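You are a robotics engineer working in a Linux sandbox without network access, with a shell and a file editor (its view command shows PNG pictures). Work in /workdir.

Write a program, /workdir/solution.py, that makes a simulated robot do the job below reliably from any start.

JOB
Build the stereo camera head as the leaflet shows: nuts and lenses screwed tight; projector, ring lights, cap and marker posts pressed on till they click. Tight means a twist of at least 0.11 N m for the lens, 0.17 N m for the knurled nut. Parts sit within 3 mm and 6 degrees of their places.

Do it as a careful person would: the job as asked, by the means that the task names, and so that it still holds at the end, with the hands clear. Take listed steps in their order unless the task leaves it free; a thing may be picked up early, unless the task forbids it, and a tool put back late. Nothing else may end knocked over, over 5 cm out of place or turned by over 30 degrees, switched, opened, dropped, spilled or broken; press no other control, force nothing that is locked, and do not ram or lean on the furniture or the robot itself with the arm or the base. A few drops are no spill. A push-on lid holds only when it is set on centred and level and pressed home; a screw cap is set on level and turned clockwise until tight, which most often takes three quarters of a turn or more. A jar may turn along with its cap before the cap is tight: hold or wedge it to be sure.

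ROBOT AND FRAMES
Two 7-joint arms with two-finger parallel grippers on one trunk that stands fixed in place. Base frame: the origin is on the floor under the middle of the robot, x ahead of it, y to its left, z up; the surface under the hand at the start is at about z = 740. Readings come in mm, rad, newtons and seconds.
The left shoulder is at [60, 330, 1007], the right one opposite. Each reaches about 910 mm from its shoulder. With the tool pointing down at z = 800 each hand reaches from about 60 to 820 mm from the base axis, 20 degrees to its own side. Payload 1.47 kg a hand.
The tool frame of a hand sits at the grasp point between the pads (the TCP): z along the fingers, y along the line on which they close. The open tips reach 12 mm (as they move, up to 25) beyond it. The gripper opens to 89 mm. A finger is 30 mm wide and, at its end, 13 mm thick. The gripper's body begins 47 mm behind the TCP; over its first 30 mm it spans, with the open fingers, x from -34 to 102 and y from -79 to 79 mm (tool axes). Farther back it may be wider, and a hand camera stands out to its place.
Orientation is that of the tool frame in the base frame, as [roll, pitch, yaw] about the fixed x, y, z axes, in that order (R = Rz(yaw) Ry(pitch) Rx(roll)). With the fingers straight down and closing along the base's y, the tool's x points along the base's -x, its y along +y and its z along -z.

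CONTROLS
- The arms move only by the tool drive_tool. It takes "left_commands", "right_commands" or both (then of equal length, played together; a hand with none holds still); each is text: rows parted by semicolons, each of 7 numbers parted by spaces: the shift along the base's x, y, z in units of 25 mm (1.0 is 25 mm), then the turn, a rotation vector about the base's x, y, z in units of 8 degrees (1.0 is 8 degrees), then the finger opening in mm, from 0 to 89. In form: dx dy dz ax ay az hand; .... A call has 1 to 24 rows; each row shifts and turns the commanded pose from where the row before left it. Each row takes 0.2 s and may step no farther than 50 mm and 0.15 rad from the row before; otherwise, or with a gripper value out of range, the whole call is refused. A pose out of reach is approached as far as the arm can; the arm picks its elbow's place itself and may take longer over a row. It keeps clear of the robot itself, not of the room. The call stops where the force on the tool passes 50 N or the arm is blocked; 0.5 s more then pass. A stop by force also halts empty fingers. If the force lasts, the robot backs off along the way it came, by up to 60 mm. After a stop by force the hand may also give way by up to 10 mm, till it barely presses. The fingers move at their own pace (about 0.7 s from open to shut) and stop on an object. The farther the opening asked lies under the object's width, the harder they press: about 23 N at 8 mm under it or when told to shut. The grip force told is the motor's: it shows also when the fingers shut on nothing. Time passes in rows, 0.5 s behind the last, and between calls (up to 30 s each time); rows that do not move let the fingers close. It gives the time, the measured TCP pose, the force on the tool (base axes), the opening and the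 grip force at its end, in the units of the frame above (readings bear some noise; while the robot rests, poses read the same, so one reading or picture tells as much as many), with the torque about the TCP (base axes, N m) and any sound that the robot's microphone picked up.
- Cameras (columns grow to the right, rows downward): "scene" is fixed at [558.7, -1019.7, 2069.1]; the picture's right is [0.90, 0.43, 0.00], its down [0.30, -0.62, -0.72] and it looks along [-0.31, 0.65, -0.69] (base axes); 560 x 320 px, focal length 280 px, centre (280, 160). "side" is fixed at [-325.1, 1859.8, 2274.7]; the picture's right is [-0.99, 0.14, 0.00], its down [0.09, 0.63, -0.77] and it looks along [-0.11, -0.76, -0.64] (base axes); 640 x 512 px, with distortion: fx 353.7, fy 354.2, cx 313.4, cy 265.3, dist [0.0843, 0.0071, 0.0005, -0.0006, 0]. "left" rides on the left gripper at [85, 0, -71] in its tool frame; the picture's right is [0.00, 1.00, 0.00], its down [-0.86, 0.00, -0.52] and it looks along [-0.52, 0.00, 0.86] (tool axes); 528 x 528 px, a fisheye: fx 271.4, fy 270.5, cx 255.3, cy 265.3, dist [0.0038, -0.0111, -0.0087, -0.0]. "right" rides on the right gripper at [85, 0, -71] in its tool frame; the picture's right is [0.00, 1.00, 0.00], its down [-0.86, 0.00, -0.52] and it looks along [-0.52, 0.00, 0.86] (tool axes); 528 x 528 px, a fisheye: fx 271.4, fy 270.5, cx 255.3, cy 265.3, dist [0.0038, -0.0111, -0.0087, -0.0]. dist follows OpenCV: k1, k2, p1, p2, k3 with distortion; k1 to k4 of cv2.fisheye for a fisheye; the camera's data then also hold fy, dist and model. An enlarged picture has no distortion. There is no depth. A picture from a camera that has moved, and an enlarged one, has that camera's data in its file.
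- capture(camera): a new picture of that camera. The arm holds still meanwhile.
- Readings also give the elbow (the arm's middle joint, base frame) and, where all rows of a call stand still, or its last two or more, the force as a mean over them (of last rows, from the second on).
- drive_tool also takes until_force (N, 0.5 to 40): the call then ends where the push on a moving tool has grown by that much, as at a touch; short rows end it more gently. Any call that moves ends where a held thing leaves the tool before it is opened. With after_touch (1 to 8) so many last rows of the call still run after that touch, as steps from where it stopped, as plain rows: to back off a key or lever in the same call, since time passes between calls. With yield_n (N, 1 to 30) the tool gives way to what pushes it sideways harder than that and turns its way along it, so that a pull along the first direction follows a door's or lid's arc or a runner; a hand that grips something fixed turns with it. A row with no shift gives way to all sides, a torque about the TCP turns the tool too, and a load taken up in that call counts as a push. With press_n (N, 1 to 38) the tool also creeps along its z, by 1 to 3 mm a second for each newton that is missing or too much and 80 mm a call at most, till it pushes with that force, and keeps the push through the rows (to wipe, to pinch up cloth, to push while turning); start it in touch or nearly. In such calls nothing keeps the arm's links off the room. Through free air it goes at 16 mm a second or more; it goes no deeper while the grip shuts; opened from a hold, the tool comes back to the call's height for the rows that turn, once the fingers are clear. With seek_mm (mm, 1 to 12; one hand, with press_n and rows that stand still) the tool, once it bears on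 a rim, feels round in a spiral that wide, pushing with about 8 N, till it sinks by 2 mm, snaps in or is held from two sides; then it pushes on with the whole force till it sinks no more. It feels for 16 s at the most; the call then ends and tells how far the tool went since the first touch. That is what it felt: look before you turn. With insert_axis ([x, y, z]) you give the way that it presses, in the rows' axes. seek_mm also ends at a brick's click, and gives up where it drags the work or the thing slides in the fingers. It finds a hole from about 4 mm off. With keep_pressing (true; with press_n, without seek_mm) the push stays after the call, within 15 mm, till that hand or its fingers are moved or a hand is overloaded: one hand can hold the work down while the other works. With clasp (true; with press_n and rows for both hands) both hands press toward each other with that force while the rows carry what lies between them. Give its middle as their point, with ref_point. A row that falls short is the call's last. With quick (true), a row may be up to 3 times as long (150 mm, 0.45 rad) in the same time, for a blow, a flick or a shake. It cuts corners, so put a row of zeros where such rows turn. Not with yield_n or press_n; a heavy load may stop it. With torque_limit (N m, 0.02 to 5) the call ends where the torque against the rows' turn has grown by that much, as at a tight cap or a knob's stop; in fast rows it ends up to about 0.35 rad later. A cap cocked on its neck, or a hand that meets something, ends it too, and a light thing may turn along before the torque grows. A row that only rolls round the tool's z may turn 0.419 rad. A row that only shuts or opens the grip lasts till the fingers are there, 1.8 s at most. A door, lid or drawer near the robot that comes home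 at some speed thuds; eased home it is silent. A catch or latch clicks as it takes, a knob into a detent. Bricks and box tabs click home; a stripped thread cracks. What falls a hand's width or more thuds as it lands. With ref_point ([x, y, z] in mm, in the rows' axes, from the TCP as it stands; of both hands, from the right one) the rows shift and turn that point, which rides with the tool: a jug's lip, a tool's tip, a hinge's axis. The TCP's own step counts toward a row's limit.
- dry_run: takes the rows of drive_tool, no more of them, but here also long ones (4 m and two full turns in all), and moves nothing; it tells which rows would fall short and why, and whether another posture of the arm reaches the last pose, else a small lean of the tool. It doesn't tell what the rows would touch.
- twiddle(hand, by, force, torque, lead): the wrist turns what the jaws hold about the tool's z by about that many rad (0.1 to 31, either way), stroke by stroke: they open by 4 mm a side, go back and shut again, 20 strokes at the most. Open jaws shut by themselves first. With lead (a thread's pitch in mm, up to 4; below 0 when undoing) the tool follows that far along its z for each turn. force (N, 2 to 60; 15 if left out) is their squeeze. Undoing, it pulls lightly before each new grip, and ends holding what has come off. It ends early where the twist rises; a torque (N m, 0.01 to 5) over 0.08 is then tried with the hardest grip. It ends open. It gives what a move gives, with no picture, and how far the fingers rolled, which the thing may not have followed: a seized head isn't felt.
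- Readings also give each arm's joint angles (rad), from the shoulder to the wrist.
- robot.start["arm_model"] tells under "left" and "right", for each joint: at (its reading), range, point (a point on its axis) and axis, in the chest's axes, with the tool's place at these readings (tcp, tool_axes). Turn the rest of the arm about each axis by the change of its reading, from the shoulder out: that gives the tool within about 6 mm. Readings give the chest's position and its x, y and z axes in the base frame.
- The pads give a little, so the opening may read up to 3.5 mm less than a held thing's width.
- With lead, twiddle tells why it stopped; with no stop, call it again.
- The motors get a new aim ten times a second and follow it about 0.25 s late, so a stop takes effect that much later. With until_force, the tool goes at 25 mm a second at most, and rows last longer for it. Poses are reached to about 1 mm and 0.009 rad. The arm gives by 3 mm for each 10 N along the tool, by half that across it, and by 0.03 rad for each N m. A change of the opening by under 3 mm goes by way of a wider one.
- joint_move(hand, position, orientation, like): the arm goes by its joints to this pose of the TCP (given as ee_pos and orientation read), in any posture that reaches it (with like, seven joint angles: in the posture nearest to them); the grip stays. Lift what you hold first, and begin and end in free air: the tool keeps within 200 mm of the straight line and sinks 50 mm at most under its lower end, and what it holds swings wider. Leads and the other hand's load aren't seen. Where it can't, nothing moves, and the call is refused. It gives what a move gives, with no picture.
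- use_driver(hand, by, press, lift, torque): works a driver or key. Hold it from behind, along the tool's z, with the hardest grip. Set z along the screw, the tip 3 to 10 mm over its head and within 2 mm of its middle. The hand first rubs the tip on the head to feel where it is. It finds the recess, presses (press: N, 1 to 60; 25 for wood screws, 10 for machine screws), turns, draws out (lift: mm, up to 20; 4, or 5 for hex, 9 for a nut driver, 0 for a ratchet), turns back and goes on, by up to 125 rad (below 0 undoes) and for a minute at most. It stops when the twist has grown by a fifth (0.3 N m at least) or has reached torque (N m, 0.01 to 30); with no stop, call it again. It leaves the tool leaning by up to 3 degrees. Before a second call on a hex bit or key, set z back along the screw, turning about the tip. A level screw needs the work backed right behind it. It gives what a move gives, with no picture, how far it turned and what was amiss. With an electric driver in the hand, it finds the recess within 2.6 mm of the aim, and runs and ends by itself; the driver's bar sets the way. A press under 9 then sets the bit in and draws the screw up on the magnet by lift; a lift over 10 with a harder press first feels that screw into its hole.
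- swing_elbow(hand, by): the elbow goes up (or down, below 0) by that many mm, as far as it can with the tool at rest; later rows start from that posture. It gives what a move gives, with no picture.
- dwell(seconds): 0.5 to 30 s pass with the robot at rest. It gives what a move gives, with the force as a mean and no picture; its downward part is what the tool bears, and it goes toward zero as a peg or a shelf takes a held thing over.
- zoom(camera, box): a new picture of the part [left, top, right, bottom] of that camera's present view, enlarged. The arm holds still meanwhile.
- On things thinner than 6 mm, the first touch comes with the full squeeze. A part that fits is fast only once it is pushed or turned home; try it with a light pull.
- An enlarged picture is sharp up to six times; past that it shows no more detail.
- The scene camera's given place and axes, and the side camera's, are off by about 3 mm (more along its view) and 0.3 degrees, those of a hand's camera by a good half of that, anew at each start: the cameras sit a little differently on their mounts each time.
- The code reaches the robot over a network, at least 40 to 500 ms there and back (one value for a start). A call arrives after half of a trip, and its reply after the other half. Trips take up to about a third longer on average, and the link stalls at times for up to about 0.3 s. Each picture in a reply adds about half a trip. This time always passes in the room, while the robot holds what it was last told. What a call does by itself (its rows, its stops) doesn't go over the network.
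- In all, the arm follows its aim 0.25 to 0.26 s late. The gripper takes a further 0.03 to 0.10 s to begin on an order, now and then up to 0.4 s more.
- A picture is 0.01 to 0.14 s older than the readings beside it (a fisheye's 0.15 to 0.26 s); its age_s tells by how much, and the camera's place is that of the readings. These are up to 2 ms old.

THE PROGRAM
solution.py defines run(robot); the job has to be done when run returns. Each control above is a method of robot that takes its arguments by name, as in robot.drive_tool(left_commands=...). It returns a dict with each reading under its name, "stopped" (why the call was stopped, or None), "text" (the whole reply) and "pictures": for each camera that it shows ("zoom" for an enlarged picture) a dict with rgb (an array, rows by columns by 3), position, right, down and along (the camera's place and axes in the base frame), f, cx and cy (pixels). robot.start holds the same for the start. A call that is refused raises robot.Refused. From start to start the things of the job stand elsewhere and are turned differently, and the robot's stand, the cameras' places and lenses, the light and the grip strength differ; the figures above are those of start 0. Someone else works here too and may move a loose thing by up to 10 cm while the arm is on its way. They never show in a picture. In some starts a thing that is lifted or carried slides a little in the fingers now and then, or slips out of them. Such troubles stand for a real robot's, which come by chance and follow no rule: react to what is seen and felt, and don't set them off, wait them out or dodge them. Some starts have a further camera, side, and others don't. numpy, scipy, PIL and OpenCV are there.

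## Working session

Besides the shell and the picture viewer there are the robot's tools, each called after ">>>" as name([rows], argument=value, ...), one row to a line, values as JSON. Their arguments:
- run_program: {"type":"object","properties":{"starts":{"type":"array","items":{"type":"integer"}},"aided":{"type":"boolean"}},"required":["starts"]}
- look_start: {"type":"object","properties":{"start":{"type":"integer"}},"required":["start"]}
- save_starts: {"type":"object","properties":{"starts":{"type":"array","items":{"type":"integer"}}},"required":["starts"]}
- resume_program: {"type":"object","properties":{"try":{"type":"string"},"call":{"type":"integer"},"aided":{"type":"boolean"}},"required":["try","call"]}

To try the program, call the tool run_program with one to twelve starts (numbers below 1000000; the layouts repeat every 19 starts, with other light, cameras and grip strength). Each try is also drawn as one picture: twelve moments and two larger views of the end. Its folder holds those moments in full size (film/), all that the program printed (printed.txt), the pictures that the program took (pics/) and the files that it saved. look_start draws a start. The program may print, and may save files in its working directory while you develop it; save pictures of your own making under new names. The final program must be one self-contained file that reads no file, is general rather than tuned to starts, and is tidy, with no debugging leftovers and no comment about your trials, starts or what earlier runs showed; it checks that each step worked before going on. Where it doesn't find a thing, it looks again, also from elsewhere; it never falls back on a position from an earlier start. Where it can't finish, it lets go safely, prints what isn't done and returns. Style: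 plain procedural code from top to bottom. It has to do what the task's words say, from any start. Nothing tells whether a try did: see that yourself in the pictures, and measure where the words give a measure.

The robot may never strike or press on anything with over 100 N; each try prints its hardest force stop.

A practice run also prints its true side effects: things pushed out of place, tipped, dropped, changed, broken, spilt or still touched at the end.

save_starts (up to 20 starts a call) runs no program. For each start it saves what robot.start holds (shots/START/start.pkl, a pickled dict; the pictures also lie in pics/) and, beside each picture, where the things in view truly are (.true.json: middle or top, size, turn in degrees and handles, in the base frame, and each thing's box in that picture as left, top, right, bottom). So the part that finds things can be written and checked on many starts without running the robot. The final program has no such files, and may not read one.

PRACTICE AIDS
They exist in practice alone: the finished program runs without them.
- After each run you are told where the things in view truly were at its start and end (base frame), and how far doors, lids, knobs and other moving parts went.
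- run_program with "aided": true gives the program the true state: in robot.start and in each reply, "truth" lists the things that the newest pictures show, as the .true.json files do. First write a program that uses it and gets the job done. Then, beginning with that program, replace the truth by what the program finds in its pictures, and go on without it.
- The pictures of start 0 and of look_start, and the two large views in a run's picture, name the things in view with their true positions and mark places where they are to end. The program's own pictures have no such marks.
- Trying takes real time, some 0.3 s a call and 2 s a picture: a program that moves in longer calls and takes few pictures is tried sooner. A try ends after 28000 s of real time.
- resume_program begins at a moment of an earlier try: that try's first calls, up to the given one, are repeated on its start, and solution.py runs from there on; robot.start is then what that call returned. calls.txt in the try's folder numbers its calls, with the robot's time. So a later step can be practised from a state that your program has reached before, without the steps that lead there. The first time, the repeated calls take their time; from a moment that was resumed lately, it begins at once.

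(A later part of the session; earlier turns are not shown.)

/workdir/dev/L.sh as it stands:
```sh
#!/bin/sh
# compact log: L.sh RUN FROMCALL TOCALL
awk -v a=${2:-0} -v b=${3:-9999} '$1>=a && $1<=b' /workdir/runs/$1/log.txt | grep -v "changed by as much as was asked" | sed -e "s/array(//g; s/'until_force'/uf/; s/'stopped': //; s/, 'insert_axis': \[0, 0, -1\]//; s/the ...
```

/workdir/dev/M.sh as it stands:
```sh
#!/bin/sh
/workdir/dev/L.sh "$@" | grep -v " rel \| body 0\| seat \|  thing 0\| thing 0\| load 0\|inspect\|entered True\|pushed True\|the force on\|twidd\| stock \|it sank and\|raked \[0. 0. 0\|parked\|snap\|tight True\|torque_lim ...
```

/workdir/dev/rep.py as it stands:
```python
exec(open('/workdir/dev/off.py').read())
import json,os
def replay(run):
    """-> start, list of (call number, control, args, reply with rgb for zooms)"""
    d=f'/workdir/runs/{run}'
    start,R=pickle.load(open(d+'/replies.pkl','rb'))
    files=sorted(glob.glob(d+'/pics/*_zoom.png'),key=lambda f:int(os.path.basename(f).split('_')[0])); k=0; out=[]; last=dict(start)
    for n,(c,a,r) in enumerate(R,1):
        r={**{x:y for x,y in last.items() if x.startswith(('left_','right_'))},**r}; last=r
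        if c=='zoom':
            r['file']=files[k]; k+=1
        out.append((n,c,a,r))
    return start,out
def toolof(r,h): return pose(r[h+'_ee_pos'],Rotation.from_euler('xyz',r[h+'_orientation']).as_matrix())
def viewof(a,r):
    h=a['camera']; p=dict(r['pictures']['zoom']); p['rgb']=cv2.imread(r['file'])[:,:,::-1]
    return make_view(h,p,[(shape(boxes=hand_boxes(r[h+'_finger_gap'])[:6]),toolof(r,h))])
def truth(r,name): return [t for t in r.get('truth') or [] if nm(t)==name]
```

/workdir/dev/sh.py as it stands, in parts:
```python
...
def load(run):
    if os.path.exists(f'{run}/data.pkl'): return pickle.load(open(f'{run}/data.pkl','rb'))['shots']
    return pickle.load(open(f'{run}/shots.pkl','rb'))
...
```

```bash
cd /workdir; python3 - <<'E'
import pickle,numpy as np,glob
s,R=pickle.load(open('runs/027_start204/replies.pkl','rb'))
for i in range(176,182):
    c,a,r=R[i]
    print(i+1,c,{k:(v if 'commands' not in k else (len(v.split(';')),v[:120])) for k,v in a.items()},r.get('clock'),r.get('left_ee_pos'),r.get('left_finger_gap'),r.get('left_finger_force'),r.get('heard'),r.get('stopped'))
    print('    ',[(t['name'],t['centre'],t['tilt']) for t in r.get('truth') or [] if 'nut' in t['name']])
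print(R[179][2]['text'][:1500])
for d in sorted(glob.glob('runs/02[0-9]_start*')):
    try: s,R=pickle.load(open(d+'/replies.pkl','rb'))
    except Exception as e: continue
    if d[5:8] in ('025','026'): continue
    log=open(d+'/log.txt').read().split('\n')
    for l in log:
        if 'slipped out' in l:
            n=int(l.split()[0])
            print(d[5:],l[:170])
            for i in range(n-4,n):
                c,a,r=R[i]
                if c=='zoom': print('      zoom'); continue
                h='left' if 'left_commands' in a or a.get('hand')=='left' or a.get('camera')=='left' else 'right'
                k=a.get(h+'_commands')
                print('     ',i+1,c,len(k.split(';')) if k else '',k.split(';')[0] if k else '',r['clock'],r[h+'_ee_pos'],r[h+'_finger_gap'],r.get('heard'),(r.get('stopped') or '')[:70])
E
```

```text
177 drive_tool {'left_commands': (4, '-0.0059 0.0049 -0.1309 -0.0008 -0.0004 -0.0002 41.0000;-0.0059 0.0049 -0.1309 -0.0008 -0.0004 -0.0002 41.0000;-0.0059 0.'), 'until_force': 5} 361.8 [498.4, 341.4, 772.9] 41.2 0.1 None None
     [('knurled nut', [501.0, 342.0, 748.0], 0), ('knurled nut', [553.0, -130.0, 795.0], 0)]
178 drive_tool {'left_commands': (2, '0.0038 0.0031 -0.0607 -0.0016 -0.0009 -0.0004 41.0000;0.0038 0.0031 -0.0607 -0.0016 -0.0009 -0.0004 41.0000'), 'until_force': 5} 362.8 [499.3, 342.6, 770.6] 41.2 0.0 None None
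     [('knurled nut', [501.0, 342.0, 748.0], 0), ('knurled nut', [553.0, -130.0, 795.0], 0)]
179 drive_tool {'left_commands': (1, '0.0000 0.0000 0.0000 0.0000 0.0000 0.0000 14.8000')} 364.0 [499.2, 342.5, 770.6] 24.8 25.4 None None
     [('knurled nut', [501.0, 341.0, 749.0], 1), ('knurled nut', [553.0, -130.0, 795.0], 0)]
180 drive_tool {'left_commands': (4, '0.0000 0.0000 0.6477 0.0000 0.0000 0.0000 14.8000;0.0000 0.0000 0.6477 0.0000 0.0000 0.0000 14.8000;0.0000 0.0000 0.6477')} 365.5 [500.1, 341.7, 835.9] 15.2 0.1 None None
     [('knurled nut', [522.0, 437.0, 658.0], 48), ('knurled nut', [553.0, -130.0, 795.0], 0)]
181 dwell {'seconds': 2} 368.2 [500.0, 341.8, 835.4] 15.2 0.0 thud, thud, thud, thud None
     [('knurled nut', [-358.0, 2120.0, 12.0], 90), ('knurled nut', [553.0, -130.0, 795.0], 0)]
182 drive_tool {'left_commands': (4, '-0.0001 -0.0001 0.3000 0.0000 0.0000 0.0000 14.8000;-0.0001 -0.0001 0.3000 0.0000 0.0000 0.0000 14.8000;-0.0001 -0.0001 ')} 369.1 [500.0, 341.7, 835.4] 15.2 0.1 None stopped in row 1 (left hand): the held thing left the tool; the commanded pose is now the measured one
     [('knurled nut', [-358.0, 2124.0, 12.0], 90), ('knurled nut', [553.0, -130.0, 795.0], 0)]
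clock: 365.5
left_ee_pos: [500.1, 341.7, 835.9]
left_orientation: [-3.141, 0.0, -0.783]
left_contact_force: [0.3, 0.5, 0.4]
left_torque: [-0.03, -0.01, 0.07]
left_finger_gap: 15.2
left_finger_force: 0.1
left_joint angles: [-0.099, 0.105, 0.073, 2.33, -0.012, 0.707, -0.803]
left_elbow: [141.6, 333.3, 1292.8]
right_ee_pos: [380.9, -349.8, 999.9]
right_orientation: [3.142, 0.002, 1.923]
right_contact_force: [-0.3, 0.1, 0.0]
right_torque: [0.0, -0.02, 0.0]
right_finger_gap: 41.2
right_finger_force: 0.0
right_joint angles: [0.003, -0.534, -0.054, 2.438, -0.031, 1.234, -1.955]
right_elbow: [-41.7, -333.0, 1283.5]
left joints allow a turn about the tool's z of: [2.269, -3.84]
chest position: [-0.0, -0.1, 1007.0]
chest axes: [[1.0, 0.0, 0.0], [0.0, 1.0, 0.0], [0.0, 0.0, 1.0]]
023_start116   76   211 !! back off  the camera module slipped out of the fingers score 0.85 [([362.0, 140.0, 761.0], 0), ([422.0, -192.0, 759.0], 89)]
      73 drive_tool 7 -0.0020 -0.0018 -0.1405 -0.0000 -0.0001 -0.0011 52.0000 206.5 [385.1, -255.1, 785.7] 51.9 None 
      74 drive_tool 2 0.0002 -0.0018 -0.0640 -0.0019 -0.0002 -0.0014 52.0000 207.8 [384.3, -255.7, 782.8] 51.9 None 
      75 drive_tool 1 0.0000 0.0000 0.0000 0.0000 0.0000 0.0000 0.0000 209.7 [384.4, -255.5, 782.9] 36.0 None 
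      76 drive_tool 3 0.0000 0.0000 0.7414 0.0000 0.0000 0.0000 0.0000 211.3 [383.3, -256.3, 838.2] 1.2 None 
023_start119  118   283 !! back off  the face plate slipped out of the fingers score 0.75 [([531.0, 127.0, 775.0], 48)]
      115 drive_tool 2 0.0020 0.0012 -0.0638 0.0018 0.0003 0.0000 74.0000 277.6 [623.5, 176.3, 763.1] 74.2 None 
      116 drive_tool 1 0.0000 0.0000 0.0000 0.0000 0.0000 0.0000 0.0000 279.4 [623.1, 176.1, 763.0] 58.0 None 
      117 drive_tool 5 0.0000 0.0000 0.7950 0.0000 0.0000 0.0000 0.0000 281.2 [623.1, 174.8, 861.8] 58.0 None 
      118 drive_tool 8 -1.1217 -0.4982 0.0034 0.0030 0.0008 0.0909 0.0000 283.1 [480.5, 108.0, 863.5] 0.0 None stopped in row 7 (left hand): the held thing left the tool; the comman
023_start130   54   166 !! back off  the projector slipped out of the fingers score 0.75 [([607.0, 338.0, 770.0], 166)]
      51 drive_tool 9 -0.0029 -0.0040 -0.1455 -0.0007 0.0001 0.0222 52.0000 162.8 [627.5, 336.6, 785.3] 51.8 None 
      52 drive_tool 2 0.0030 0.0002 -0.0620 0.0050 -0.0006 -0.0014 52.0000 163.9 [627.9, 336.8, 782.4] 51.8 None 
      53 drive_tool 1 0.0000 0.0000 0.0000 0.0000 0.0000 0.0000 0.0000 165.0 [628.2, 337.2, 782.9] 36.2 None 
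      54 drive_tool 4 0.0000 0.0000 0.6496 0.0000 0.0000 0.0000 0.0000 166.4 [627.9, 336.5, 847.7] 1.2 None 
023_start130  201   425 !! back off  the nut slipped out of the fingers score 0.76 [([620.0, 210.0, 748.0], 0), ([565.0, -317.0, 748.0], 0)]
      198 drive_tool 4 0.0010 -0.0014 -0.1306 0.0004 -0.0015 -0.0007 41.0000 421.3 [565.3, -317.1, 772.5] 41.0 None 
      199 drive_tool 2 -0.0016 0.0042 -0.0587 -0.0054 0.0034 -0.0014 41.0000 422.3 [565.2, -316.3, 769.3] 41.0 None 
      200 drive_tool 1 0.0000 0.0000 0.0000 0.0000 0.0000 0.0000 0.0000 423.4 [565.5, -316.8, 769.5] 24.9 None 
      201 drive_tool 4 0.0000 0.0000 0.6419 0.0000 0.0000 0.0000 0.0000 424.9 [565.0, -317.0, 833.8] 0.2 None 
027_start195   43   122 !! back off  the projector slipped out of the fingers score 0.8 [([459.0, 387.0, 765.0], 0)]
      40 drive_tool 2 0.0026 -0.0047 -0.0570 -0.0020 -0.0010 0.0026 52.0000 116.8 [449.2, 378.8, 782.2] 52.0 None 
      41 drive_tool 1 0.0000 0.0000 0.0000 0.0000 0.0000 0.0000 26.0000 118.0 [449.5, 379.0, 781.3] 36.0 None 
      42 drive_tool 4 0.0000 0.0000 0.6380 0.0000 0.0000 0.0000 26.0000 119.5 [449.4, 378.1, 845.8] 26.1 None 
      43 dwell   122.3 [380.1, -349.9, 1000.1] 88.8 None 
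027_start198  107   230 !! back off  the camera module slipped out of the fingers score 0.9 [([452.0, 194.0, 761.0], 0), ([545.0, -24.0, 769.0], 0)]
      104 drive_tool 2 0.0041 0.0005 -0.0600 0.0019 0.0012 0.0031 52.0000 224.3 [449.3, 194.4, 781.3] 51.9 None 
      105 drive_tool 1 0.0000 0.0000 0.0000 0.0000 0.0000 0.0000 26.0000 225.9 [449.4, 194.4, 781.4] 36.3 None 
      106 drive_tool 3 0.0000 0.0000 0.7303 0.0000 0.0000 0.0000 26.0000 227.3 [450.6, 193.0, 836.8] 26.2 None 
      107 dwell   230.0 [382.4, -349.9, 999.0] 88.9 None 
027_start199  366   864 !! back off  the ring light slipped out of the fingers score 0.81 [([380.0, 172.0, 747.0], 0), ([461.0, -355.0, 747.0], 0)]
      363 drive_tool 2 0.0028 -0.0001 -0.0516 -0.0010 -0.0035 0.0004 70.0000 857.1 [460.7, -355.1, 764.5] 69.6 None 
      364 drive_tool 1 0.0000 0.0000 0.0000 0.0000 0.0000 0.0000 44.0000 858.7 [459.9, -355.2, 764.3] 53.3 None 
      365 drive_tool 5 0.0000 0.0000 0.7604 0.0000 0.0000 0.0000 44.0000 860.7 [461.5, -355.6, 860.0] 43.6 None 
      366 dwell   863.6 [461.3, -355.5, 859.5] 43.6 None 
027_start199  458  1047 !! back off  the marker post slipped out of the fingers score 0.77 [([410.0, 100.0, 789.0], 0), ([478.0, -44.0, 753.0], 81), ([592.0, 9.0, 789.0], 0)]
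      455 drive_tool 1 0.0000 0.0000 0.0000 0.0000 0.0000 0.0000 9.0000 1039.4 [410.0, 38.5, 832.1] 18.9 None 
      456 drive_tool 3 0.0000 0.0000 0.6606 0.0000 0.0000 0.0000 9.0000 1041.1 [410.5, 38.9, 882.4] 18.9 None 
      457 drive_tool 6 0.6584 -0.8877 -0.0080 -0.0031 0.0059 -0.3694 9.0000 1043.6 [491.6, -71.5, 881.4] 8.4 None stopped in row 6 (right hand): the held thing left the tool; the comma
      458 dwell   1046.6 [491.6, -71.5, 881.4] 8.4 None 
027_start203  364   750 !! back off  the ring light slipped out of the fingers score 0.86 [([588.0, 322.0, 747.0], 0), ([543.0, -32.0, 794.0], 0)]
      361 drive_tool 2 0.0001 0.0044 -0.0586 -0.0016 0.0016 -0.0013 70.0000 743.9 [590.7, 321.7, 765.4] 69.6 None 
      362 drive_tool 1 0.0000 0.0000 0.0000 0.0000 0.0000 0.0000 44.0000 745.0 [590.6, 321.4, 765.2] 53.7 None 
      363 drive_tool 5 0.0000 0.0000 0.7644 0.0000 0.0000 0.0000 44.0000 747.2 [589.3, 322.2, 860.3] 43.5 None stopped in row 5 (left hand): the held thing left the tool; the comman
      364 dwell   749.9 [379.0, -350.3, 999.5] 69.9 None 
027_start204  181   368 !! back off  the nut slipped out of the fingers score 0.74 [([-358.0, 2120.0, 12.0], 90), ([553.0, -130.0, 795.0], 0)]
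      178 drive_tool 2 0.0038 0.0031 -0.0607 -0.0016 -0.0009 -0.0004 41.0000 362.8 [499.3, 342.6, 770.6] 41.2 None 
      179 drive_tool 1 0.0000 0.0000 0.0000 0.0000 0.0000 0.0000 14.8000 364.0 [499.2, 342.5, 770.6] 24.8 None 
      180 drive_tool 4 0.0000 0.0000 0.6477 0.0000 0.0000 0.0000 14.8000 365.5 [500.1, 341.7, 835.9] 15.2 None 
      181 dwell   368.2 [380.9, -349.8, 999.9] 41.2 thud, thud, thud, thud 
027_start205  121   216 !! back off  the nut slipped out of the fingers score 0.76 [([586.0, 291.0, 748.0], 0), ([619.0, -255.0, 748.0], 0)]
      118 drive_tool 2 0.0038 0.0015 -0.0557 0.0016 0.0028 -0.0016 41.0000 210.6 [619.8, -250.4, 769.6] 41.3 None 
      119 drive_tool 1 0.0000 0.0000 0.0000 0.0000 0.0000 0.0000 14.8000 211.7 [619.8, -250.4, 769.7] 24.9 None 
      120 drive_tool 4 0.0000 0.0000 0.6429 0.0000 0.0000 0.0000 14.8000 213.2 [619.1, -251.2, 834.1] 15.2 None 
      121 dwell   215.8 [619.3, -251.1, 834.1] 15.2 None 
```

View /workdir/runs/027_start204/film.png

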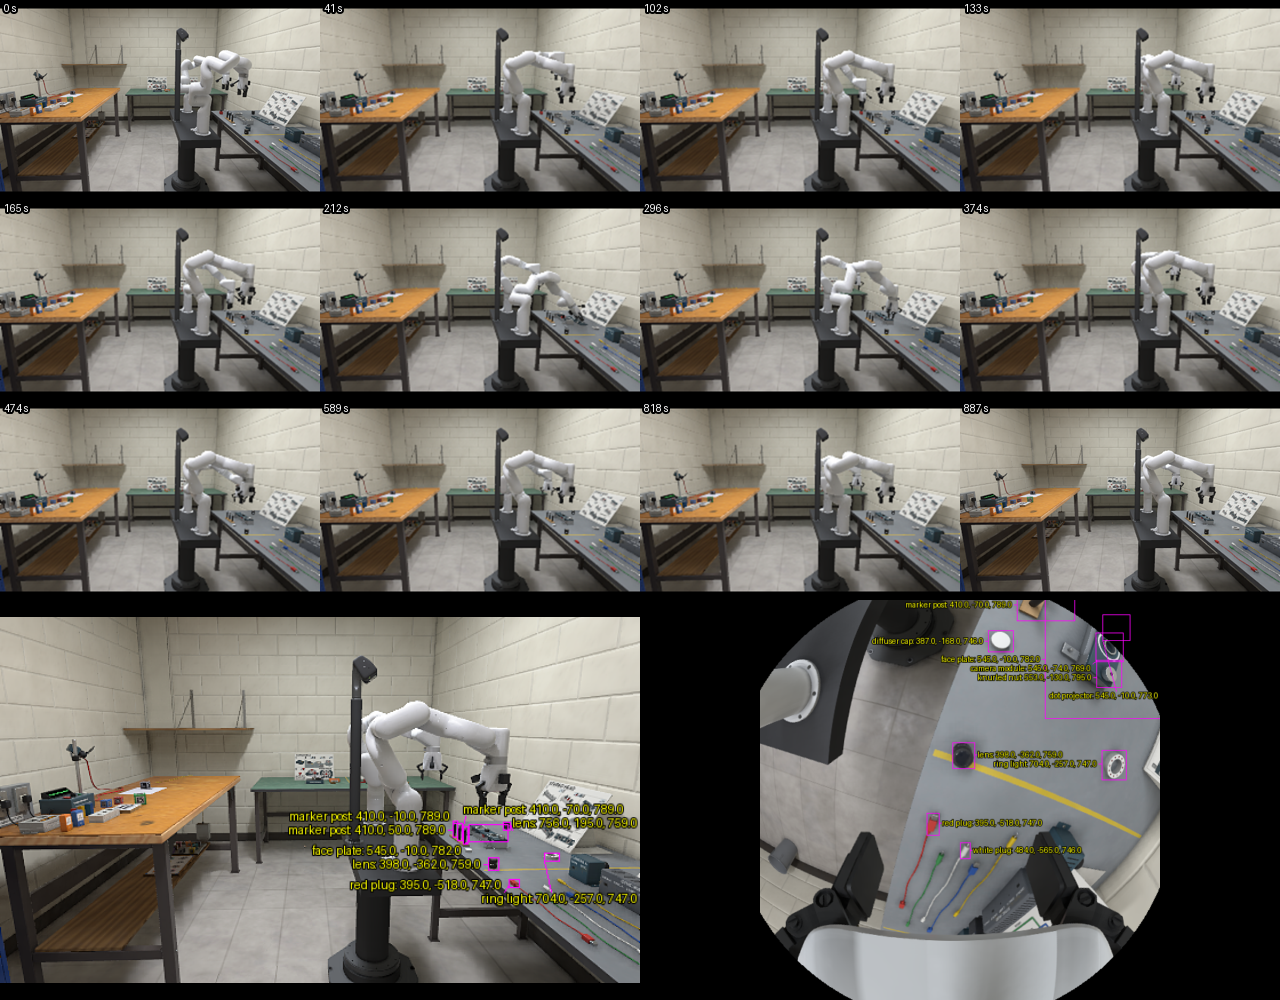

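```bash
cd /workdir; dev/M.sh 027_start199 425 1010 230 | head -120
```

```text
 427 985 == marker post (50, -30)
 427 985 plan ('right', 5, (0.0, 0.0, 0.0, 1.0), 'tilt', 0, 0, 'at', [411., -19., 748.]), 'yaw', -90, '->', -90, 35, 35)
 448 1025 == marker post (-50, -110)
 448 1025 plan ('right', 4, (0.0, 0.0, 0.0, 1.0), 'tilt', 0, 0, 'at', [411. , 41.2, 748. ]), 'yaw', -90, '->', -105, 35, 35)
 457 1044 drive {} {'the held thing left the tool'} [491.6, -71.5, 881.4] F [-0.5, -0.3, -0.5] gap 8.4
 458 1047 !! back off the marker post slipped out of the fingers score 0.77 [([410.0, 100.0, 789.0], 0), ([478.0, -44.0, 753.0], 81), ([592.0, 9.0, 789.0], 0)]
 475 1084 on seat? False
 481 1097 hunt marker post [ 342. 642. -221. 79.] [(0.6, [478, -44, 753], 82), (0.59, [478, -44, 753], 81), (0.56, [460, -30, 750], 100), (0.49, [477, -43, 753], 88), (0.39, [475, -46, 759], 73)] truth [([410.0, 100.0, 789.0], 0),
 488 1127 examined marker post 0.51 [459.3 -29.7 749. ] tilt 100 E [ 18.7 -14.3 4. ] yaw 73.0 tilt 81 cpu 12
 495 1156 examined marker post 0.52 [459.4 -29.7 748.8] tilt 100 E [ 18.6 -14.3 4.2] yaw 73.0 tilt 81 cpu 10
 502 1183 examined marker post 0.54 [477.9 -43.8 752.7] tilt 81 E [ 0.1 -0.2 0.3] yaw 73.0 tilt 81 cpu 12
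 502 1183 plan None
 502 1183 plan None
 507 1229 dragged [446. -19.7 746.4] [437.2 24.4 746.4] [([410.0, 100.0, 789.0], 0), ([477.0, -27.0, 748.0], 88), ([592.0, 9.0, 789.0], 0)]
 515 1246 examined marker post 0.37 [467.7 -19.6 749. ] tilt 93 E [ 9.3 -7.4 -1. ] yaw 56.0 tilt 88 cpu 11
 515 1246 !! back off the marker post is not where it was put score 0.36 [([410.0, 100.0, 789.0], 0), ([477.0, -27.0, 748.0], 88), ([592.0, 9.0, 789.0], 0)]
 536 1305 hunt marker post [ 287. 587. -126. 174.] [(0.49, [478, -26, 748], 88), (0.49, [478, -26, 748], 88), (0.49, [478, -26, 748], 88), (0.49, [478, -26, 748], 87), (0.32, [461, -10, 743], 100)] truth [([410.0, 100.0, 789.0], 0
 544 1338 examined marker post 0.56 [477.7 -27.1 749. ] tilt 87 E [-0.7 0.1 -1. ] yaw 56.0 tilt 88 cpu 12
 544 1338 plan None
 544 1338 plan None
 549 1379 dragged [443.6 -5.3 747.1] [418.6 32.1 747.1] [([410.0, 100.0, 789.0], 0), ([471.0, -23.0, 748.0], 88), ([592.0, 9.0, 789.0], 0)]
 558 1398 examined marker post 0.19 [440.7 -2. 786.3] tilt 2 E [ 30.3 -21. -38.3] yaw 56.0 tilt 88 cpu 8
 558 1398 !! back off the marker post is not where it was put score 0.25 [([410.0, 100.0, 789.0], 0), ([471.0, -23.0, 748.0], 88), ([592.0, 9.0, 789.0], 0)]
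 579 1454 hunt marker post [ 269. 569. -118. 182.] [(0.5, [471, -22, 748], 89), (0.48, [471, -22, 748], 88), (0.36, [470, -22, 752], 94), (0.28, [471, -23, 762], 112), (0.27, [528, -45, 818], 94)] truth [([410.0, 100.0, 789.0], 0)
 587 1487 examined marker post 0.48 [471. -23.4 748.8] tilt 88 E [-0. 0.4 -0.8] yaw 56.0 tilt 88 cpu 12
 594 1516 examined marker post 0.23 [538.9 -64.4 810.2] tilt 5 E [ 53.1 73.4 -21.2] yaw 90.0 tilt 0 cpu 12
 594 1516 hunt marker post [ 210 900 -560 560] [(0.45, [471, -22, 748], 88), (0.42, [712, -470, 775], 59), (0.37, [723, -494, 748], 80), (0.36, [722, -487, 757], 68), (0.34, [472, -22, 752], 96)] truth [([410.0, 100.0, 789.0], 0),
 601 1557 examined marker post 0.5 [470.9 -23.3 748.3] tilt 87 E [ 0.1 0.3 -0.3] yaw 56.0 tilt 88 cpu 13
 607 1585 examined marker post 0.21 [ 697.1 -489.2 744. ] tilt 90 E [-105.1 498.2 45. ] yaw 90.0 tilt 0 cpu 4
 614 1606 examined marker post 0.14 [ 698.5 -478.2 762.5] tilt 70 E [-106.5 487.2 26.5] yaw 90.0 tilt 0 cpu 3
 634 1658 hunt marker post [294. 594. -93. 207.] [(0.44, [471, -23, 748], 89), (0.28, [525, -53, 806], 87), (0.28, [525, -54, 804], 77), (0.27, [475, -20, 755], 103), (0.26, [541, 129, 811], 101)] truth [([410.0, 100.0, 789.0], 0)
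 642 1690 examined marker post 0.49 [470.8 -23.3 748.1] tilt 88 E [ 0.2 0.3 -0.1] yaw 56.0 tilt 88 cpu 10
 649 1717 examined marker post 0.24 [542. -57.6 816.9] tilt 118 E [ 50. 66.6 -27.9] yaw 90.0 tilt 0 cpu 11
 657 1749 examined marker post 0.25 [557.9 132.7 796.9] tilt 82 E [ 34.1 -123.7 -7.9] yaw 90.0 tilt 0 cpu 11
 657 1749 hunt marker post [ 210 900 -560 560] [(0.53, [471, -22, 747], 88), (0.42, [467, -26, 756], 67), (0.35, [736, 434, 757], 111), (0.32, [718, -491, 748], 96), (0.3, [737, 433, 760], 83)] truth [([410.0, 100.0, 789.0], 0), (
 664 1790 examined marker post 0.5 [471. -23.2 748. ] tilt 87 E [ 0. 0.2 -0. ] yaw 56.0 tilt 88 cpu 11
 672 1822 examined marker post 0.12 [738.7 438.2 754.4] tilt 86 E [-146.7 -429.2 34.6] yaw 90.0 tilt 0 cpu 2
 681 1848 examined marker post 0.15 [ 697.1 -488.6 741.8] tilt 99 E [-105.1 497.6 47.2] yaw 90.0 tilt 0 cpu 4
 681 1848 plan ('left', 7, (0.0, 0.0, 0.0, 1.0), 'tilt', 0, 0, 'at', [410.8, 101.8, 748. ]), 'yaw', 90, '->', 90, 35, 35)
 701 1892 == marker post (-50, 100)
 714 1909 hunt marker post [ 210 900 -560 560] [(0.42, [711, -470, 777], 60), (0.37, [746, -459, 767], 116), (0.37, [721, -486, 758], 68), (0.36, [471, -22, 751], 96), (0.34, [725, -494, 757], 102)] truth [([492.0, -71.0, 789.0], 
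 721 1950 examined marker post 0.21 [ 688.3 -490.2 749.3] tilt 90 E [-196.3 419.2 39.7] yaw 90.0 tilt 0 cpu 4
 728 1970 examined marker post 0.19 [ 747.3 -447.9 770.9] tilt 141 E [-255.3 376.9 18.1] yaw 90.0 tilt 0 cpu 3
 735 1991 examined marker post 0.17 [ 712.8 -469.6 757.3] tilt 66 E [-220.8 398.6 31.7] yaw 90.0 tilt 0 cpu 4
 751 2025 hunt marker post [ 210 900 -560 560] [(0.57, [472, -22, 747], 88), (0.38, [472, -21, 752], 96), (0.37, [712, -480, 753], 74), (0.34, [735, 433, 757], 112), (0.31, [742, 438, 749], 84)] truth [([492.0, -71.0, 789.0], 0), 
 758 2062 examined marker post 0.51 [471.1 -23.3 748.3] tilt 88 E [-0.1 0.3 -0.3] yaw 56.0 tilt 88 cpu 14
 764 2090 examined marker post 0.25 [ 687.5 -487.7 756.7] tilt 88 E [-195.5 416.7 32.3] yaw 90.0 tilt 0 cpu 4
 773 2117 examined marker post 0.13 [738.6 432.7 753.1] tilt 86 E [-146.6 -423.7 35.9] yaw 90.0 tilt 0 cpu 2
 786 2140 hunt marker post [ 210 900 -560 560] [(0.48, [472, -22, 748], 89), (0.47, [472, -22, 748], 89), (0.3, [452, -9, 754], 78), (0.29, [682, 438, 749], 94), (0.28, [683, 432, 758], 106)] truth [([492.0, -71.0, 789.0], 0), ([4
 794 2180 examined marker post 0.5 [470.9 -23.4 748.4] tilt 88 E [ 0.1 0.4 -0.4] yaw 56.0 tilt 88 cpu 10
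 801 2207 examined marker post 0.54 [471.1 -23.4 748.4] tilt 89 E [-0.1 0.4 -0.4] yaw 56.0 tilt 88 cpu 12
 801 2207 plan None
 801 2207 plan None
 808 2256 dragged [437. -1.5 747.6] [428.2 42.7 747.6] [([492.0, -71.0, 789.0], 0), ([476.0, -11.0, 748.0], 88), ([592.0, 9.0, 789.0], 0)]
 815 2269 examined marker post 0.18 [477.4 -1.6 760.2] tilt 76 E [ -1.4 -9.4 -12.2] yaw -114.0 tilt 88 cpu 11
 815 2269 !! back off the marker post is not where it was put score 0.13 [([492.0, -71.0, 789.0], 0), ([476.0, -11.0, 748.0], 88), ([592.0, 9.0, 789.0], 0)]
 836 2330 hunt marker post [ 278. 578. -107. 193.] [(0.43, [477, -10, 748], 88), (0.43, [477, -10, 748], 88), (0.27, [526, 0, 839], 46), (0.26, [529, -58, 799], 50), (0.26, [514, 2, 845], 43)] truth [([492.0, -71.0, 789.0], 0), ([
 844 2364 examined marker post 0.5 [476.3 -11.5 748. ] tilt 88 E [-0.3 0.5 0. ] yaw -114.0 tilt 88 cpu 12
 852 2397 examined marker post 0.21 [540.8 1.6 847.7] tilt 55 E [ 51.2 7.4 -58.7] yaw 90.0 tilt 0 cpu 11
 859 2426 examined marker post 0.29 [545.4 -48.4 835.8] tilt 40 E [-53.4 -22.6 -46.8] yaw 90.0 tilt 0 cpu 9
 859 2426 hunt marker post [ 210 900 -560 560] [(0.44, [478, -10, 747], 89), (0.42, [712, -470, 776], 60), (0.37, [746, -459, 767], 116), (0.36, [722, -486, 757], 69), (0.34, [725, -494, 757], 102)] truth [([492.0, -71.0, 789.0], 
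 866 2460 examined marker post 0.51 [476.4 -11.3 748.3] tilt 88 E [-0.4 0.3 -0.3] yaw -114.0 tilt 88 cpu 10
 872 2485 examined marker post 0.24 [ 687.8 -489.6 746.1] tilt 90 E [-195.8 418.6 42.9] yaw 90.0 tilt 0 cpu 3
 879 2505 examined marker post 0.17 [ 745. -450.3 774. ] tilt 131 E [-253. 379.3 15. ] yaw 90.0 tilt 0 cpu 4
 899 2554 hunt marker post [303. 603. -82. 218.] [(0.43, [477, -11, 748], 88), (0.43, [477, -11, 748], 88), (0.27, [560, 136, 788], 51), (0.27, [561, 135, 788], 56), (0.26, [460, 6, 746], 96)] truth [([492.0, -71.0, 789.0], 0), ([
 907 2582 examined marker post 0.47 [476.6 -11.4 749.2] tilt 88 E [-0.6 0.4 -1.2] yaw -114.0 tilt 88 cpu 7
 915 2610 examined marker post 0.23 [561.6 135.4 792.8] tilt 72 E [ 30.4 -126.4 -3.8] yaw 90.0 tilt 0 cpu 8
 922 2635 examined marker post 0.39 [476.5 -10.2 748.8] tilt 88 E [-0.5 -0.8 -0.8] yaw -114.0 tilt 88 cpu 6
 922 2635 hunt marker post [ 210 900 -560 560] [(0.52, [477, -10, 748], 88), (0.38, [712, -480, 753], 74), (0.35, [733, 434, 756], 112), (0.32, [472, -16, 759], 105), (0.32, [718, -491, 749], 96)] truth [([492.0, -71.0, 789.0], 0)
 929 2666 examined marker post 0.49 [476.7 -11.6 748.6] tilt 88 E [-0.7 0.6 -0.6] yaw -114.0 tilt 88 cpu 7
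 935 2688 examined marker post 0.25 [ 687.8 -488.6 751. ] tilt 89 E [-195.8 417.6 38. ] yaw 90.0 tilt 0 cpu 2
 943 2711 examined marker post 0.14 [737.4 431.6 750.2] tilt 86 E [-145.4 -422.6 38.8] yaw 90.0 tilt 0 cpu 1
 966 2767 hunt marker post [ 258. 558. -127. 173.] [(0.45, [477, -10, 748], 88), (0.45, [477, -10, 748], 88), (0.27, [463, 2, 743], 93), (0.26, [519, 68, 794], 84), (0.24, [522, -12, 849], 57)] truth [([492.0, -71.0, 789.0], 0), (
 973 2793 examined marker post 0.5 [476.5 -11.5 748.6] tilt 88 E [-0.5 0.5 -0.6] yaw -114.0 tilt 88 cpu 7
 981 2822 examined marker post 0.19 [525.5 57.9 835.2] tilt 43 E [ 66.5 -48.9 -46.2] yaw 90.0 tilt 0 cpu 9
 981 2822 hunt marker post [ 210 900 -560 560] [(0.51, [477, -10, 747], 89), (0.5, [477, -10, 747], 89), (0.41, [698, -441, 764], 117), (0.35, [457, 1, 752], 81), (0.29, [681, 438, 749], 95)] truth [([492.0, -71.0, 789.0], 0), ([4
 989 2860 examined marker post 0.48 [476.5 -11.4 748.4] tilt 88 E [-0.5 0.4 -0.4] yaw -114.0 tilt 88 cpu 9
 995 2884 examined marker post 0.16 [ 700.1 -460.4 751.5] tilt 91 E [-208.1 389.4 37.5] yaw 90.0 tilt 0 cpu 3
1003 2908 examined marker post 0.47 [476.7 -10.4 748.5] tilt 88 E [-0.7 -0.6 -0.5] yaw -114.0 tilt 88 cpu 8
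1005 2924 truth [('face plat', [543.0, 39.0, 782.0], -90.0, 0), ('camera mo', [543.0, 103.0, 769.0], -179.0, 0), ('camera mo', [542.0, -25.0, 769.0], -179.0, 0), ('dot proje', [542.0, 39.0, 773.0], -90.0, 0), ('diffuser ', [542.0,
1005 2924 end built 13 cpu 742
```

```bash
cd /workdir; cat dev/t35.py; ls runs/027_start204/pics | head -30; grep -n zoom runs/027_start204/calls.txt | sed -n 1,12p; grep zoom runs/027_start204/calls.txt | awk '$1>200 && $1<210';  grep zoom runs/027_start199/calls.txt | awk '$1>480 && $1<590' | tr '\n' ' '
```

```text
exec(open('/workdir/dev/rep.py').read())
start,R=replay('026_start157')
ims=[]
for n,c,a,r in R:
    if c=='zoom' and n in (575,576,577,578,730,731,732,779,780,781,628,626,624):
        im=cv2.imread(r['file']); im=cv2.resize(im,(300,300)); cv2.putText(im,str(n),(5,20),0,0.7,(0,255,255),2); ims.append(im)
cv2.imwrite('/workdir/v/a.png',np.hstack(ims))
000_left.json
000_left.png
000_right.json
000_right.png
000_scene.json
000_scene.png
000_side.json
000_side.png
009_zoom.json
009_zoom.png
010_zoom.json
010_zoom.png
011_zoom.json
011_zoom.png
012_zoom.json
012_zoom.png
016_zoom.json
016_zoom.png
017_zoom.json
017_zoom.png
018_zoom.json
018_zoom.png
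019_zoom.json
019_zoom.png
023_zoom.json
023_zoom.png
026_zoom.json
026_zoom.png
028_zoom.json
028_zoom.png
7:7 14.6 s zoom
8:8 15.0 s zoom
9:9 15.3 s zoom
10:10 15.6 s zoom
13:13 21.3 s zoom
14:14 21.6 s zoom
15:15 21.9 s zoom
16:16 22.3 s zoom
19:19 43.4 s zoom
21:21 47.6 s zoom
23:23 52.0 s zoom
28:28 64.4 s zoom
202 406.8 s zoom
204 419.2 s zoom
206 423.0 s zoom
208 426.8 s zoom
481 1097.2 s zoom 484 1118.3 s zoom 486 1122.8 s zoom 488 1127.3 s zoom 491 1147.4 s zoom 493 1151.8 s zoom 495 1156.3 s zoom 498 1174.8 s zoom 500 1179.2 s zoom 502 1183.7 s zoom 511 1237.9 s zoom 513 1242.4 s zoom 515 1246.8 s zoom 520 1270.3 s zoom 521 1270.9 s zoom 522 1271.6 s zoom 523 1272.2 s zoom 526 1278.6 s zoom 527 1279.2 s zoom 528 1279.9 s zoom 529 1280.5 s zoom 532 1296.2 s zoom 534 1300.6 s zoom 536 1305.0 s zoom 540 1330.1 s zoom 542 1334.5 s zoom 544 1338.9 s zoom 554 1389.4 s zoom 556 1393.8 s zoom 558 1398.3 s zoom 563 1419.1 s zoom 564 1419.8 s zoom 565 1420.5 s zoom 566 1421.2 s zoom 569 1427.5 s zoom 570 1428.2 s zoom 571 1428.8 s zoom 572 1429.4 s zoom 575 1445.9 s zoom 577 1450.3 s zoom 579 1454.7 s zoom 583 1478.8 s zoom 585 1483.2 s zoom 587 1487.7 s zoom 
```

```bash
cd /workdir; cat dev/rep.py; cat dev/off.py; cat > dev/tile.py <<'E'
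import sys
exec(open('/workdir/dev/rep.py').read())
rows=[]
for spec in sys.argv[1:]:
    run,ns=spec.split(':'); ns=list(map(int,ns.split(',')))
    start,R=replay(run); ims=[]
    for n,c,a,r in R:
        if c=='zoom' and n in ns:
            im=cv2.imread(r['file']); im=cv2.resize(im,(420,420)); cv2.putText(im,f"{run[-3:]}:{n}",(5,20),0,0.7,(0,255,255),2); ims.append(im)
    while len(ims)<3: ims.append(np.zeros((420,420,3),np.uint8))
    rows.append(np.hstack(ims[:3]))
cv2.imwrite('/workdir/v/a.png',np.vstack(rows))
E
python3 dev/tile.py 027_start204:204,206,208 027_start199:498,500,502 027_start199:583,585,587
```

```text
exec(open('/workdir/dev/off.py').read())
import json,os
def replay(run):
    """-> start, list of (call number, control, args, reply with rgb for zooms)"""
    d=f'/workdir/runs/{run}'
    start,R=pickle.load(open(d+'/replies.pkl','rb'))
    files=sorted(glob.glob(d+'/pics/*_zoom.png'),key=lambda f:int(os.path.basename(f).split('_')[0])); k=0; out=[]; last=dict(start)
    for n,(c,a,r) in enumerate(R,1):
        r={**{x:y for x,y in last.items() if x.startswith(('left_','right_'))},**r}; last=r
        if c=='zoom':
            r['file']=files[k]; k+=1
        out.append((n,c,a,r))
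    return start,out
def toolof(r,h): return pose(r[h+'_ee_pos'],Rotation.from_euler('xyz',r[h+'_orientation']).as_matrix())
def viewof(a,r):
    h=a['camera']; p=dict(r['pictures']['zoom']); p['rgb']=cv2.imread(r['file'])[:,:,::-1]
    return make_view(h,p,[(shape(boxes=hand_boxes(r[h+'_finger_gap'])[:6]),toolof(r,h))])
def truth(r,name): return [t for t in r.get('truth') or [] if nm(t)==name]
import sys,pickle,time,glob; sys.path.insert(0,'/workdir/dev')
exec(open('/workdir/src/a_head.py').read()+open('/workdir/src/b_head.py').read())
from tile import tile
NAME={"stereo head body":"body","dot projector":"projector","diffuser cap":"cap","knurled nut":"nut"}
def nm(t): return NAME.get(t['name'],t['name'])
def reset():
    for h in SIDE: state.hands[h]=Record(camera_error=np.eye(4),mount=pose((85,0,-71)))
    state.table=740.
def tool(s): return pose(s['pose'][0],Rotation.from_euler('xyz',s['pose'][1]).as_matrix())
def mk(s): return make_view(s['hand'],s['pic'],[(shape(boxes=hand_boxes(s['gap'])[:6]),tool(s))])
def data(r): return pickle.load(open(r+'/data.pkl','rb'))
def truths(D):
    T={}
    for t in D['start']['truth']+[t for s in D['shots'][:8] for t in s['truth']]:
        if nm(t) in KINDS: T[(nm(t),tuple(t['centre']))]=t
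    return list(T.values())
def tpose(t):
    n=nm(t); return pose((t['centre'][0],t['centre'][1],748 if n=='marker post' else 740),turn('z',t['yaw']+90))
def draw(view,items,k=1):
    im=cv2.resize(np.clip(view.image[:,:,::-1],0,255).astype(np.uint8),None,fx=k,fy=k)
    for form,place in items:
        p,a,m,c=edge_misfits(view,form,place,0.7)
        for u,w in zip(project(view,p),c): cv2.circle(im,tuple(np.round(((u+.5)*k-.5)*16).astype(int)),20,(0,255,0) if w>.5 else (0,0,255),-1,cv2.LINE_AA,4)
    return im
RUNS=[f'/workdir/runs/019_start{n}' for n in (4,6,7,8,9,10,11,12,15)]
def calibrated(r):
    D=data(r); V=[mk(s) for s in D['shots']]; T=truths(D); reset()
    tb=tpose([t for t in T if nm(t)=='body'][0])
    b=fit_cameras([V[i] for i in list(range(8))+[8,9,10,12,13,14]],shifted(tb,(1,-1,0)))
    return D,V,T,b,tb
np.set_printoptions(precision=2,suppress=True,linewidth=200)Traceback (most recent call last):
  File "/workdir/dev/tile.py", line 2, in <module>
    exec(open('/workdir/dev/rep.py').read())
    ~~~~^^^^^^^^^^^^^^^^^^^^^^^^^^^^^^^^^^^^
  File "<string>", line 1, in <module>
  File "<string>", line 3, in <module>
  File "/workdir/dev/tile.py", line 2, in <module>
    exec(open('/workdir/dev/rep.py').read())
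    ~~~~^^^^^^^^^^^^^^^^^^^^^^^^^^^^^^^^^^^^
  File "<string>", line 1, in <module>
  File "<string>", line 3, in <module>
ImportError: cannot import name 'tile' from 'tile' (consider renaming '/workdir/dev/tile.py' if it has the same name as a library you intended to import)
```

View /workdir/v/a.png

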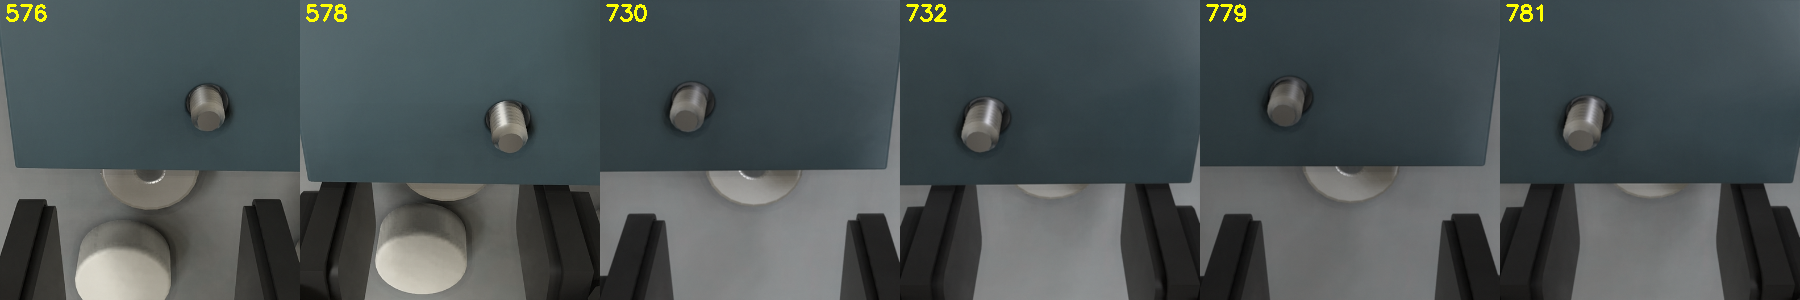

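```bash
cd /workdir; mv dev/tile.py dev/pics3.py; grep -h "tile(" dev/*.py | head -3; cat > dev/tile.py <<'E'
import cv2, numpy as np
def tile(ims, path, cols=4, size=400):
    ims=[cv2.resize(i,(size,size)) for i in ims]
    while len(ims)%cols: ims.append(np.zeros((size,size,3),np.uint8))
    cv2.imwrite(path,np.vstack([np.hstack(ims[k:k+cols]) for k in range(0,len(ims),cols)]))
E
python3 dev/pics3.py 027_start204:204,206,208 027_start199:498,500,502 027_start199:583,585,587
```

```text
    return shape(edges=np.c_[start + steps * span, np.tile(span / length, (count, 1))])
    usual = np.percentile(level, 65)
    leeway = np.r_[leeway_of(10, 10, 1.5, 0.03, 0.03, 5), np.tile(leeway_of(1.3, 1.3, 3, 0.17, 0.17, 0.17), 2),
```

View /workdir/v/a.png

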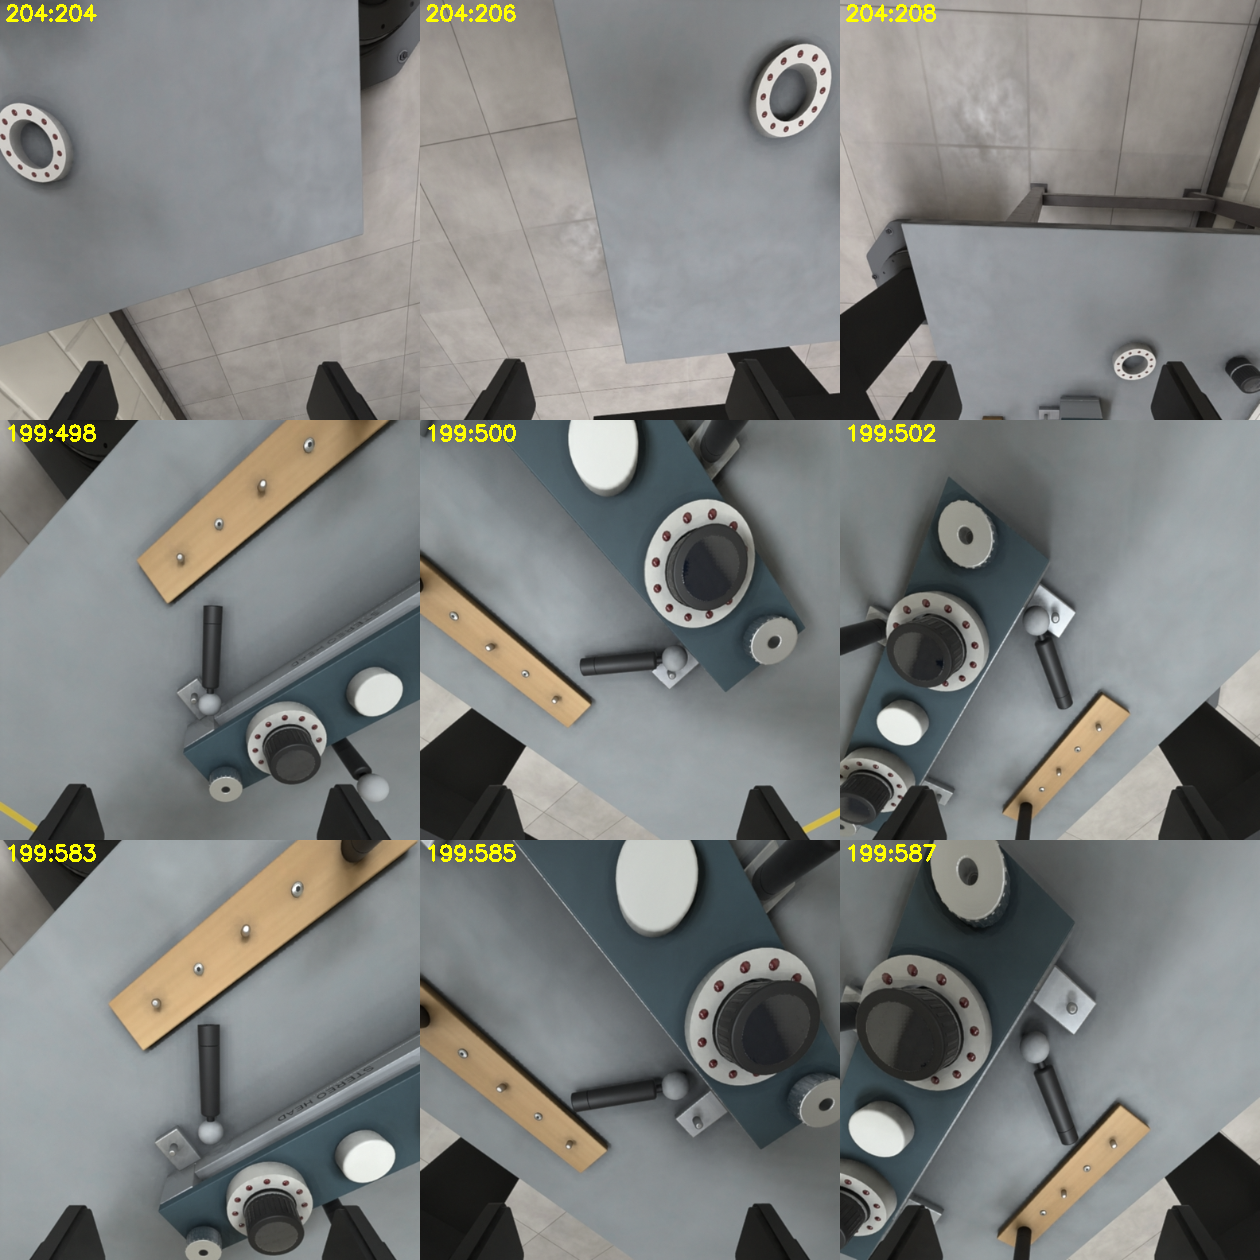

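```bash
cd /workdir; grep -n "back off" runs/027_start*/log.txt | cut -c1-230; cat dev/t36.py
```

```text
runs/027_start195/log.txt:8:  43   122 !! back off  the projector slipped out of the fingers score 0.8 [([459.0, 387.0, 765.0], 0)]
runs/027_start195/log.txt:183: 333   737 !! back off  the cap is not where it was score 0.0 [([428.0, -80.0, 746.0], 0)]
runs/027_start197/log.txt:38:  78   166 !! back off  the camera module is not where it was score 0.0 [([440.0, 388.0, 761.0], 0), ([495.0, 27.0, 769.0], 0)]
runs/027_start198/log.txt:38:  78   166 !! back off  the camera module is not where it was score 0.05 [([450.0, 195.0, 761.0], 0), ([545.0, -24.0, 769.0], 0)]
runs/027_start198/log.txt:44: 107   230 !! back off  the camera module slipped out of the fingers score 0.9 [([452.0, 194.0, 761.0], 0), ([545.0, -24.0, 769.0], 0)]
runs/027_start199/log.txt:8:  46   130 !! back off  the projector hangs askew in the fingers score 0.42 [([545.0, 41.0, 793.0], 20)]
runs/027_start199/log.txt:203: 366   864 !! back off  the ring light slipped out of the fingers score 0.81 [([380.0, 172.0, 747.0], 0), ([461.0, -355.0, 747.0], 0)]
runs/027_start199/log.txt:259: 458  1047 !! back off  the marker post slipped out of the fingers score 0.77 [([410.0, 100.0, 789.0], 0), ([478.0, -44.0, 753.0], 81), ([592.0, 9.0, 789.0], 0)]
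runs/027_start199/log.txt:272: 515  1246 !! back off  the marker post is not where it was put score 0.36 [([410.0, 100.0, 789.0], 0), ([477.0, -27.0, 748.0], 88), ([592.0, 9.0, 789.0], 0)]
runs/027_start199/log.txt:282: 558  1398 !! back off  the marker post is not where it was put score 0.25 [([410.0, 100.0, 789.0], 0), ([471.0, -23.0, 748.0], 88), ([592.0, 9.0, 789.0], 0)]
runs/027_start199/log.txt:332: 815  2269 !! back off  the marker post is not where it was put score 0.13 [([492.0, -71.0, 789.0], 0), ([476.0, -11.0, 748.0], 88), ([592.0, 9.0, 789.0], 0)]
runs/027_start202/log.txt:54:  99   184 !! back off  the face plate is not where it was score 0.5 [([735.0, -6.0, 744.0], 0)]
runs/027_start202/log.txt:219: 377   727 !! back off  the ring light is not where it was score 0.51 [([673.0, 204.0, 747.0], 0), ([543.0, -22.0, 794.0], 0)]
runs/027_start203/log.txt:222: 364   750 !! back off  the ring light slipped out of the fingers score 0.86 [([588.0, 322.0, 747.0], 0), ([543.0, -32.0, 794.0], 0)]
runs/027_start204/log.txt:99: 181   368 !! back off  the nut slipped out of the fingers score 0.74 [([-358.0, 2120.0, 12.0], 90), ([553.0, -130.0, 795.0], 0)]
runs/027_start205/log.txt:71: 121   216 !! back off  the nut slipped out of the fingers score 0.76 [([586.0, 291.0, 748.0], 0), ([619.0, -255.0, 748.0], 0)]
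exec(open('/workdir/dev/rep.py').read())
import multiprocessing as mp
def setup(run,c,R):
    reset(); state.reading={'chest position':[0,0,1007.]}
    for h in SIDE: state.hands[h].camera_error=c['errors'][h]; state.hands[h].mount=pose((85,0,-71))
    state.body=c['body']; state.built=c['built']; state.fixtures=[(LEAFLET if f=='leaflet' else RACK,p) for f,p in c['fixtures']]
    state.things=[Record(name=n,pose=p,fast=False) for n,p in c['things']]
    Z=[(a,r) for n,k,a,r in R if k=='zoom' and n<=c['call']][-c['count']:]
    return new_search([viewof(a,r) for a,r in Z],c['area'],COARSE),[(t['centre'],t['tilt']) for t in truth(Z[-1][1],c['name'])]
def job(a):
    run,call=a
    start,R=replay(run); c=[c for c in pickle.load(open(f'/workdir/runs/{run}/cases.pkl','rb')) if c['call']==call][0]
    S,T=setup(run,c,R); t0=time.time(); r=hunt(c['name'],S,c['feet']); spec=KINDS[c['name']]
    return f"{a} {c['name']} {time.time()-t0:.0f}s {T}\n   "+' '.join(str((round(float(s),2),middle_of(spec,p).round().astype(int).tolist(),round(tilt(p)),round(share_buried(spec,p),2))) for s,p in r[:4])
if __name__=='__main__':
    A=[tuple(x.split(':')) for x in sys.argv[1:]]; A=[('026_start'+r,int(c)) for r,c in A]
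    with mp.Pool(2) as P:
        for r in P.imap(job,A): print(r.replace('np.float64',''),flush=True)
```

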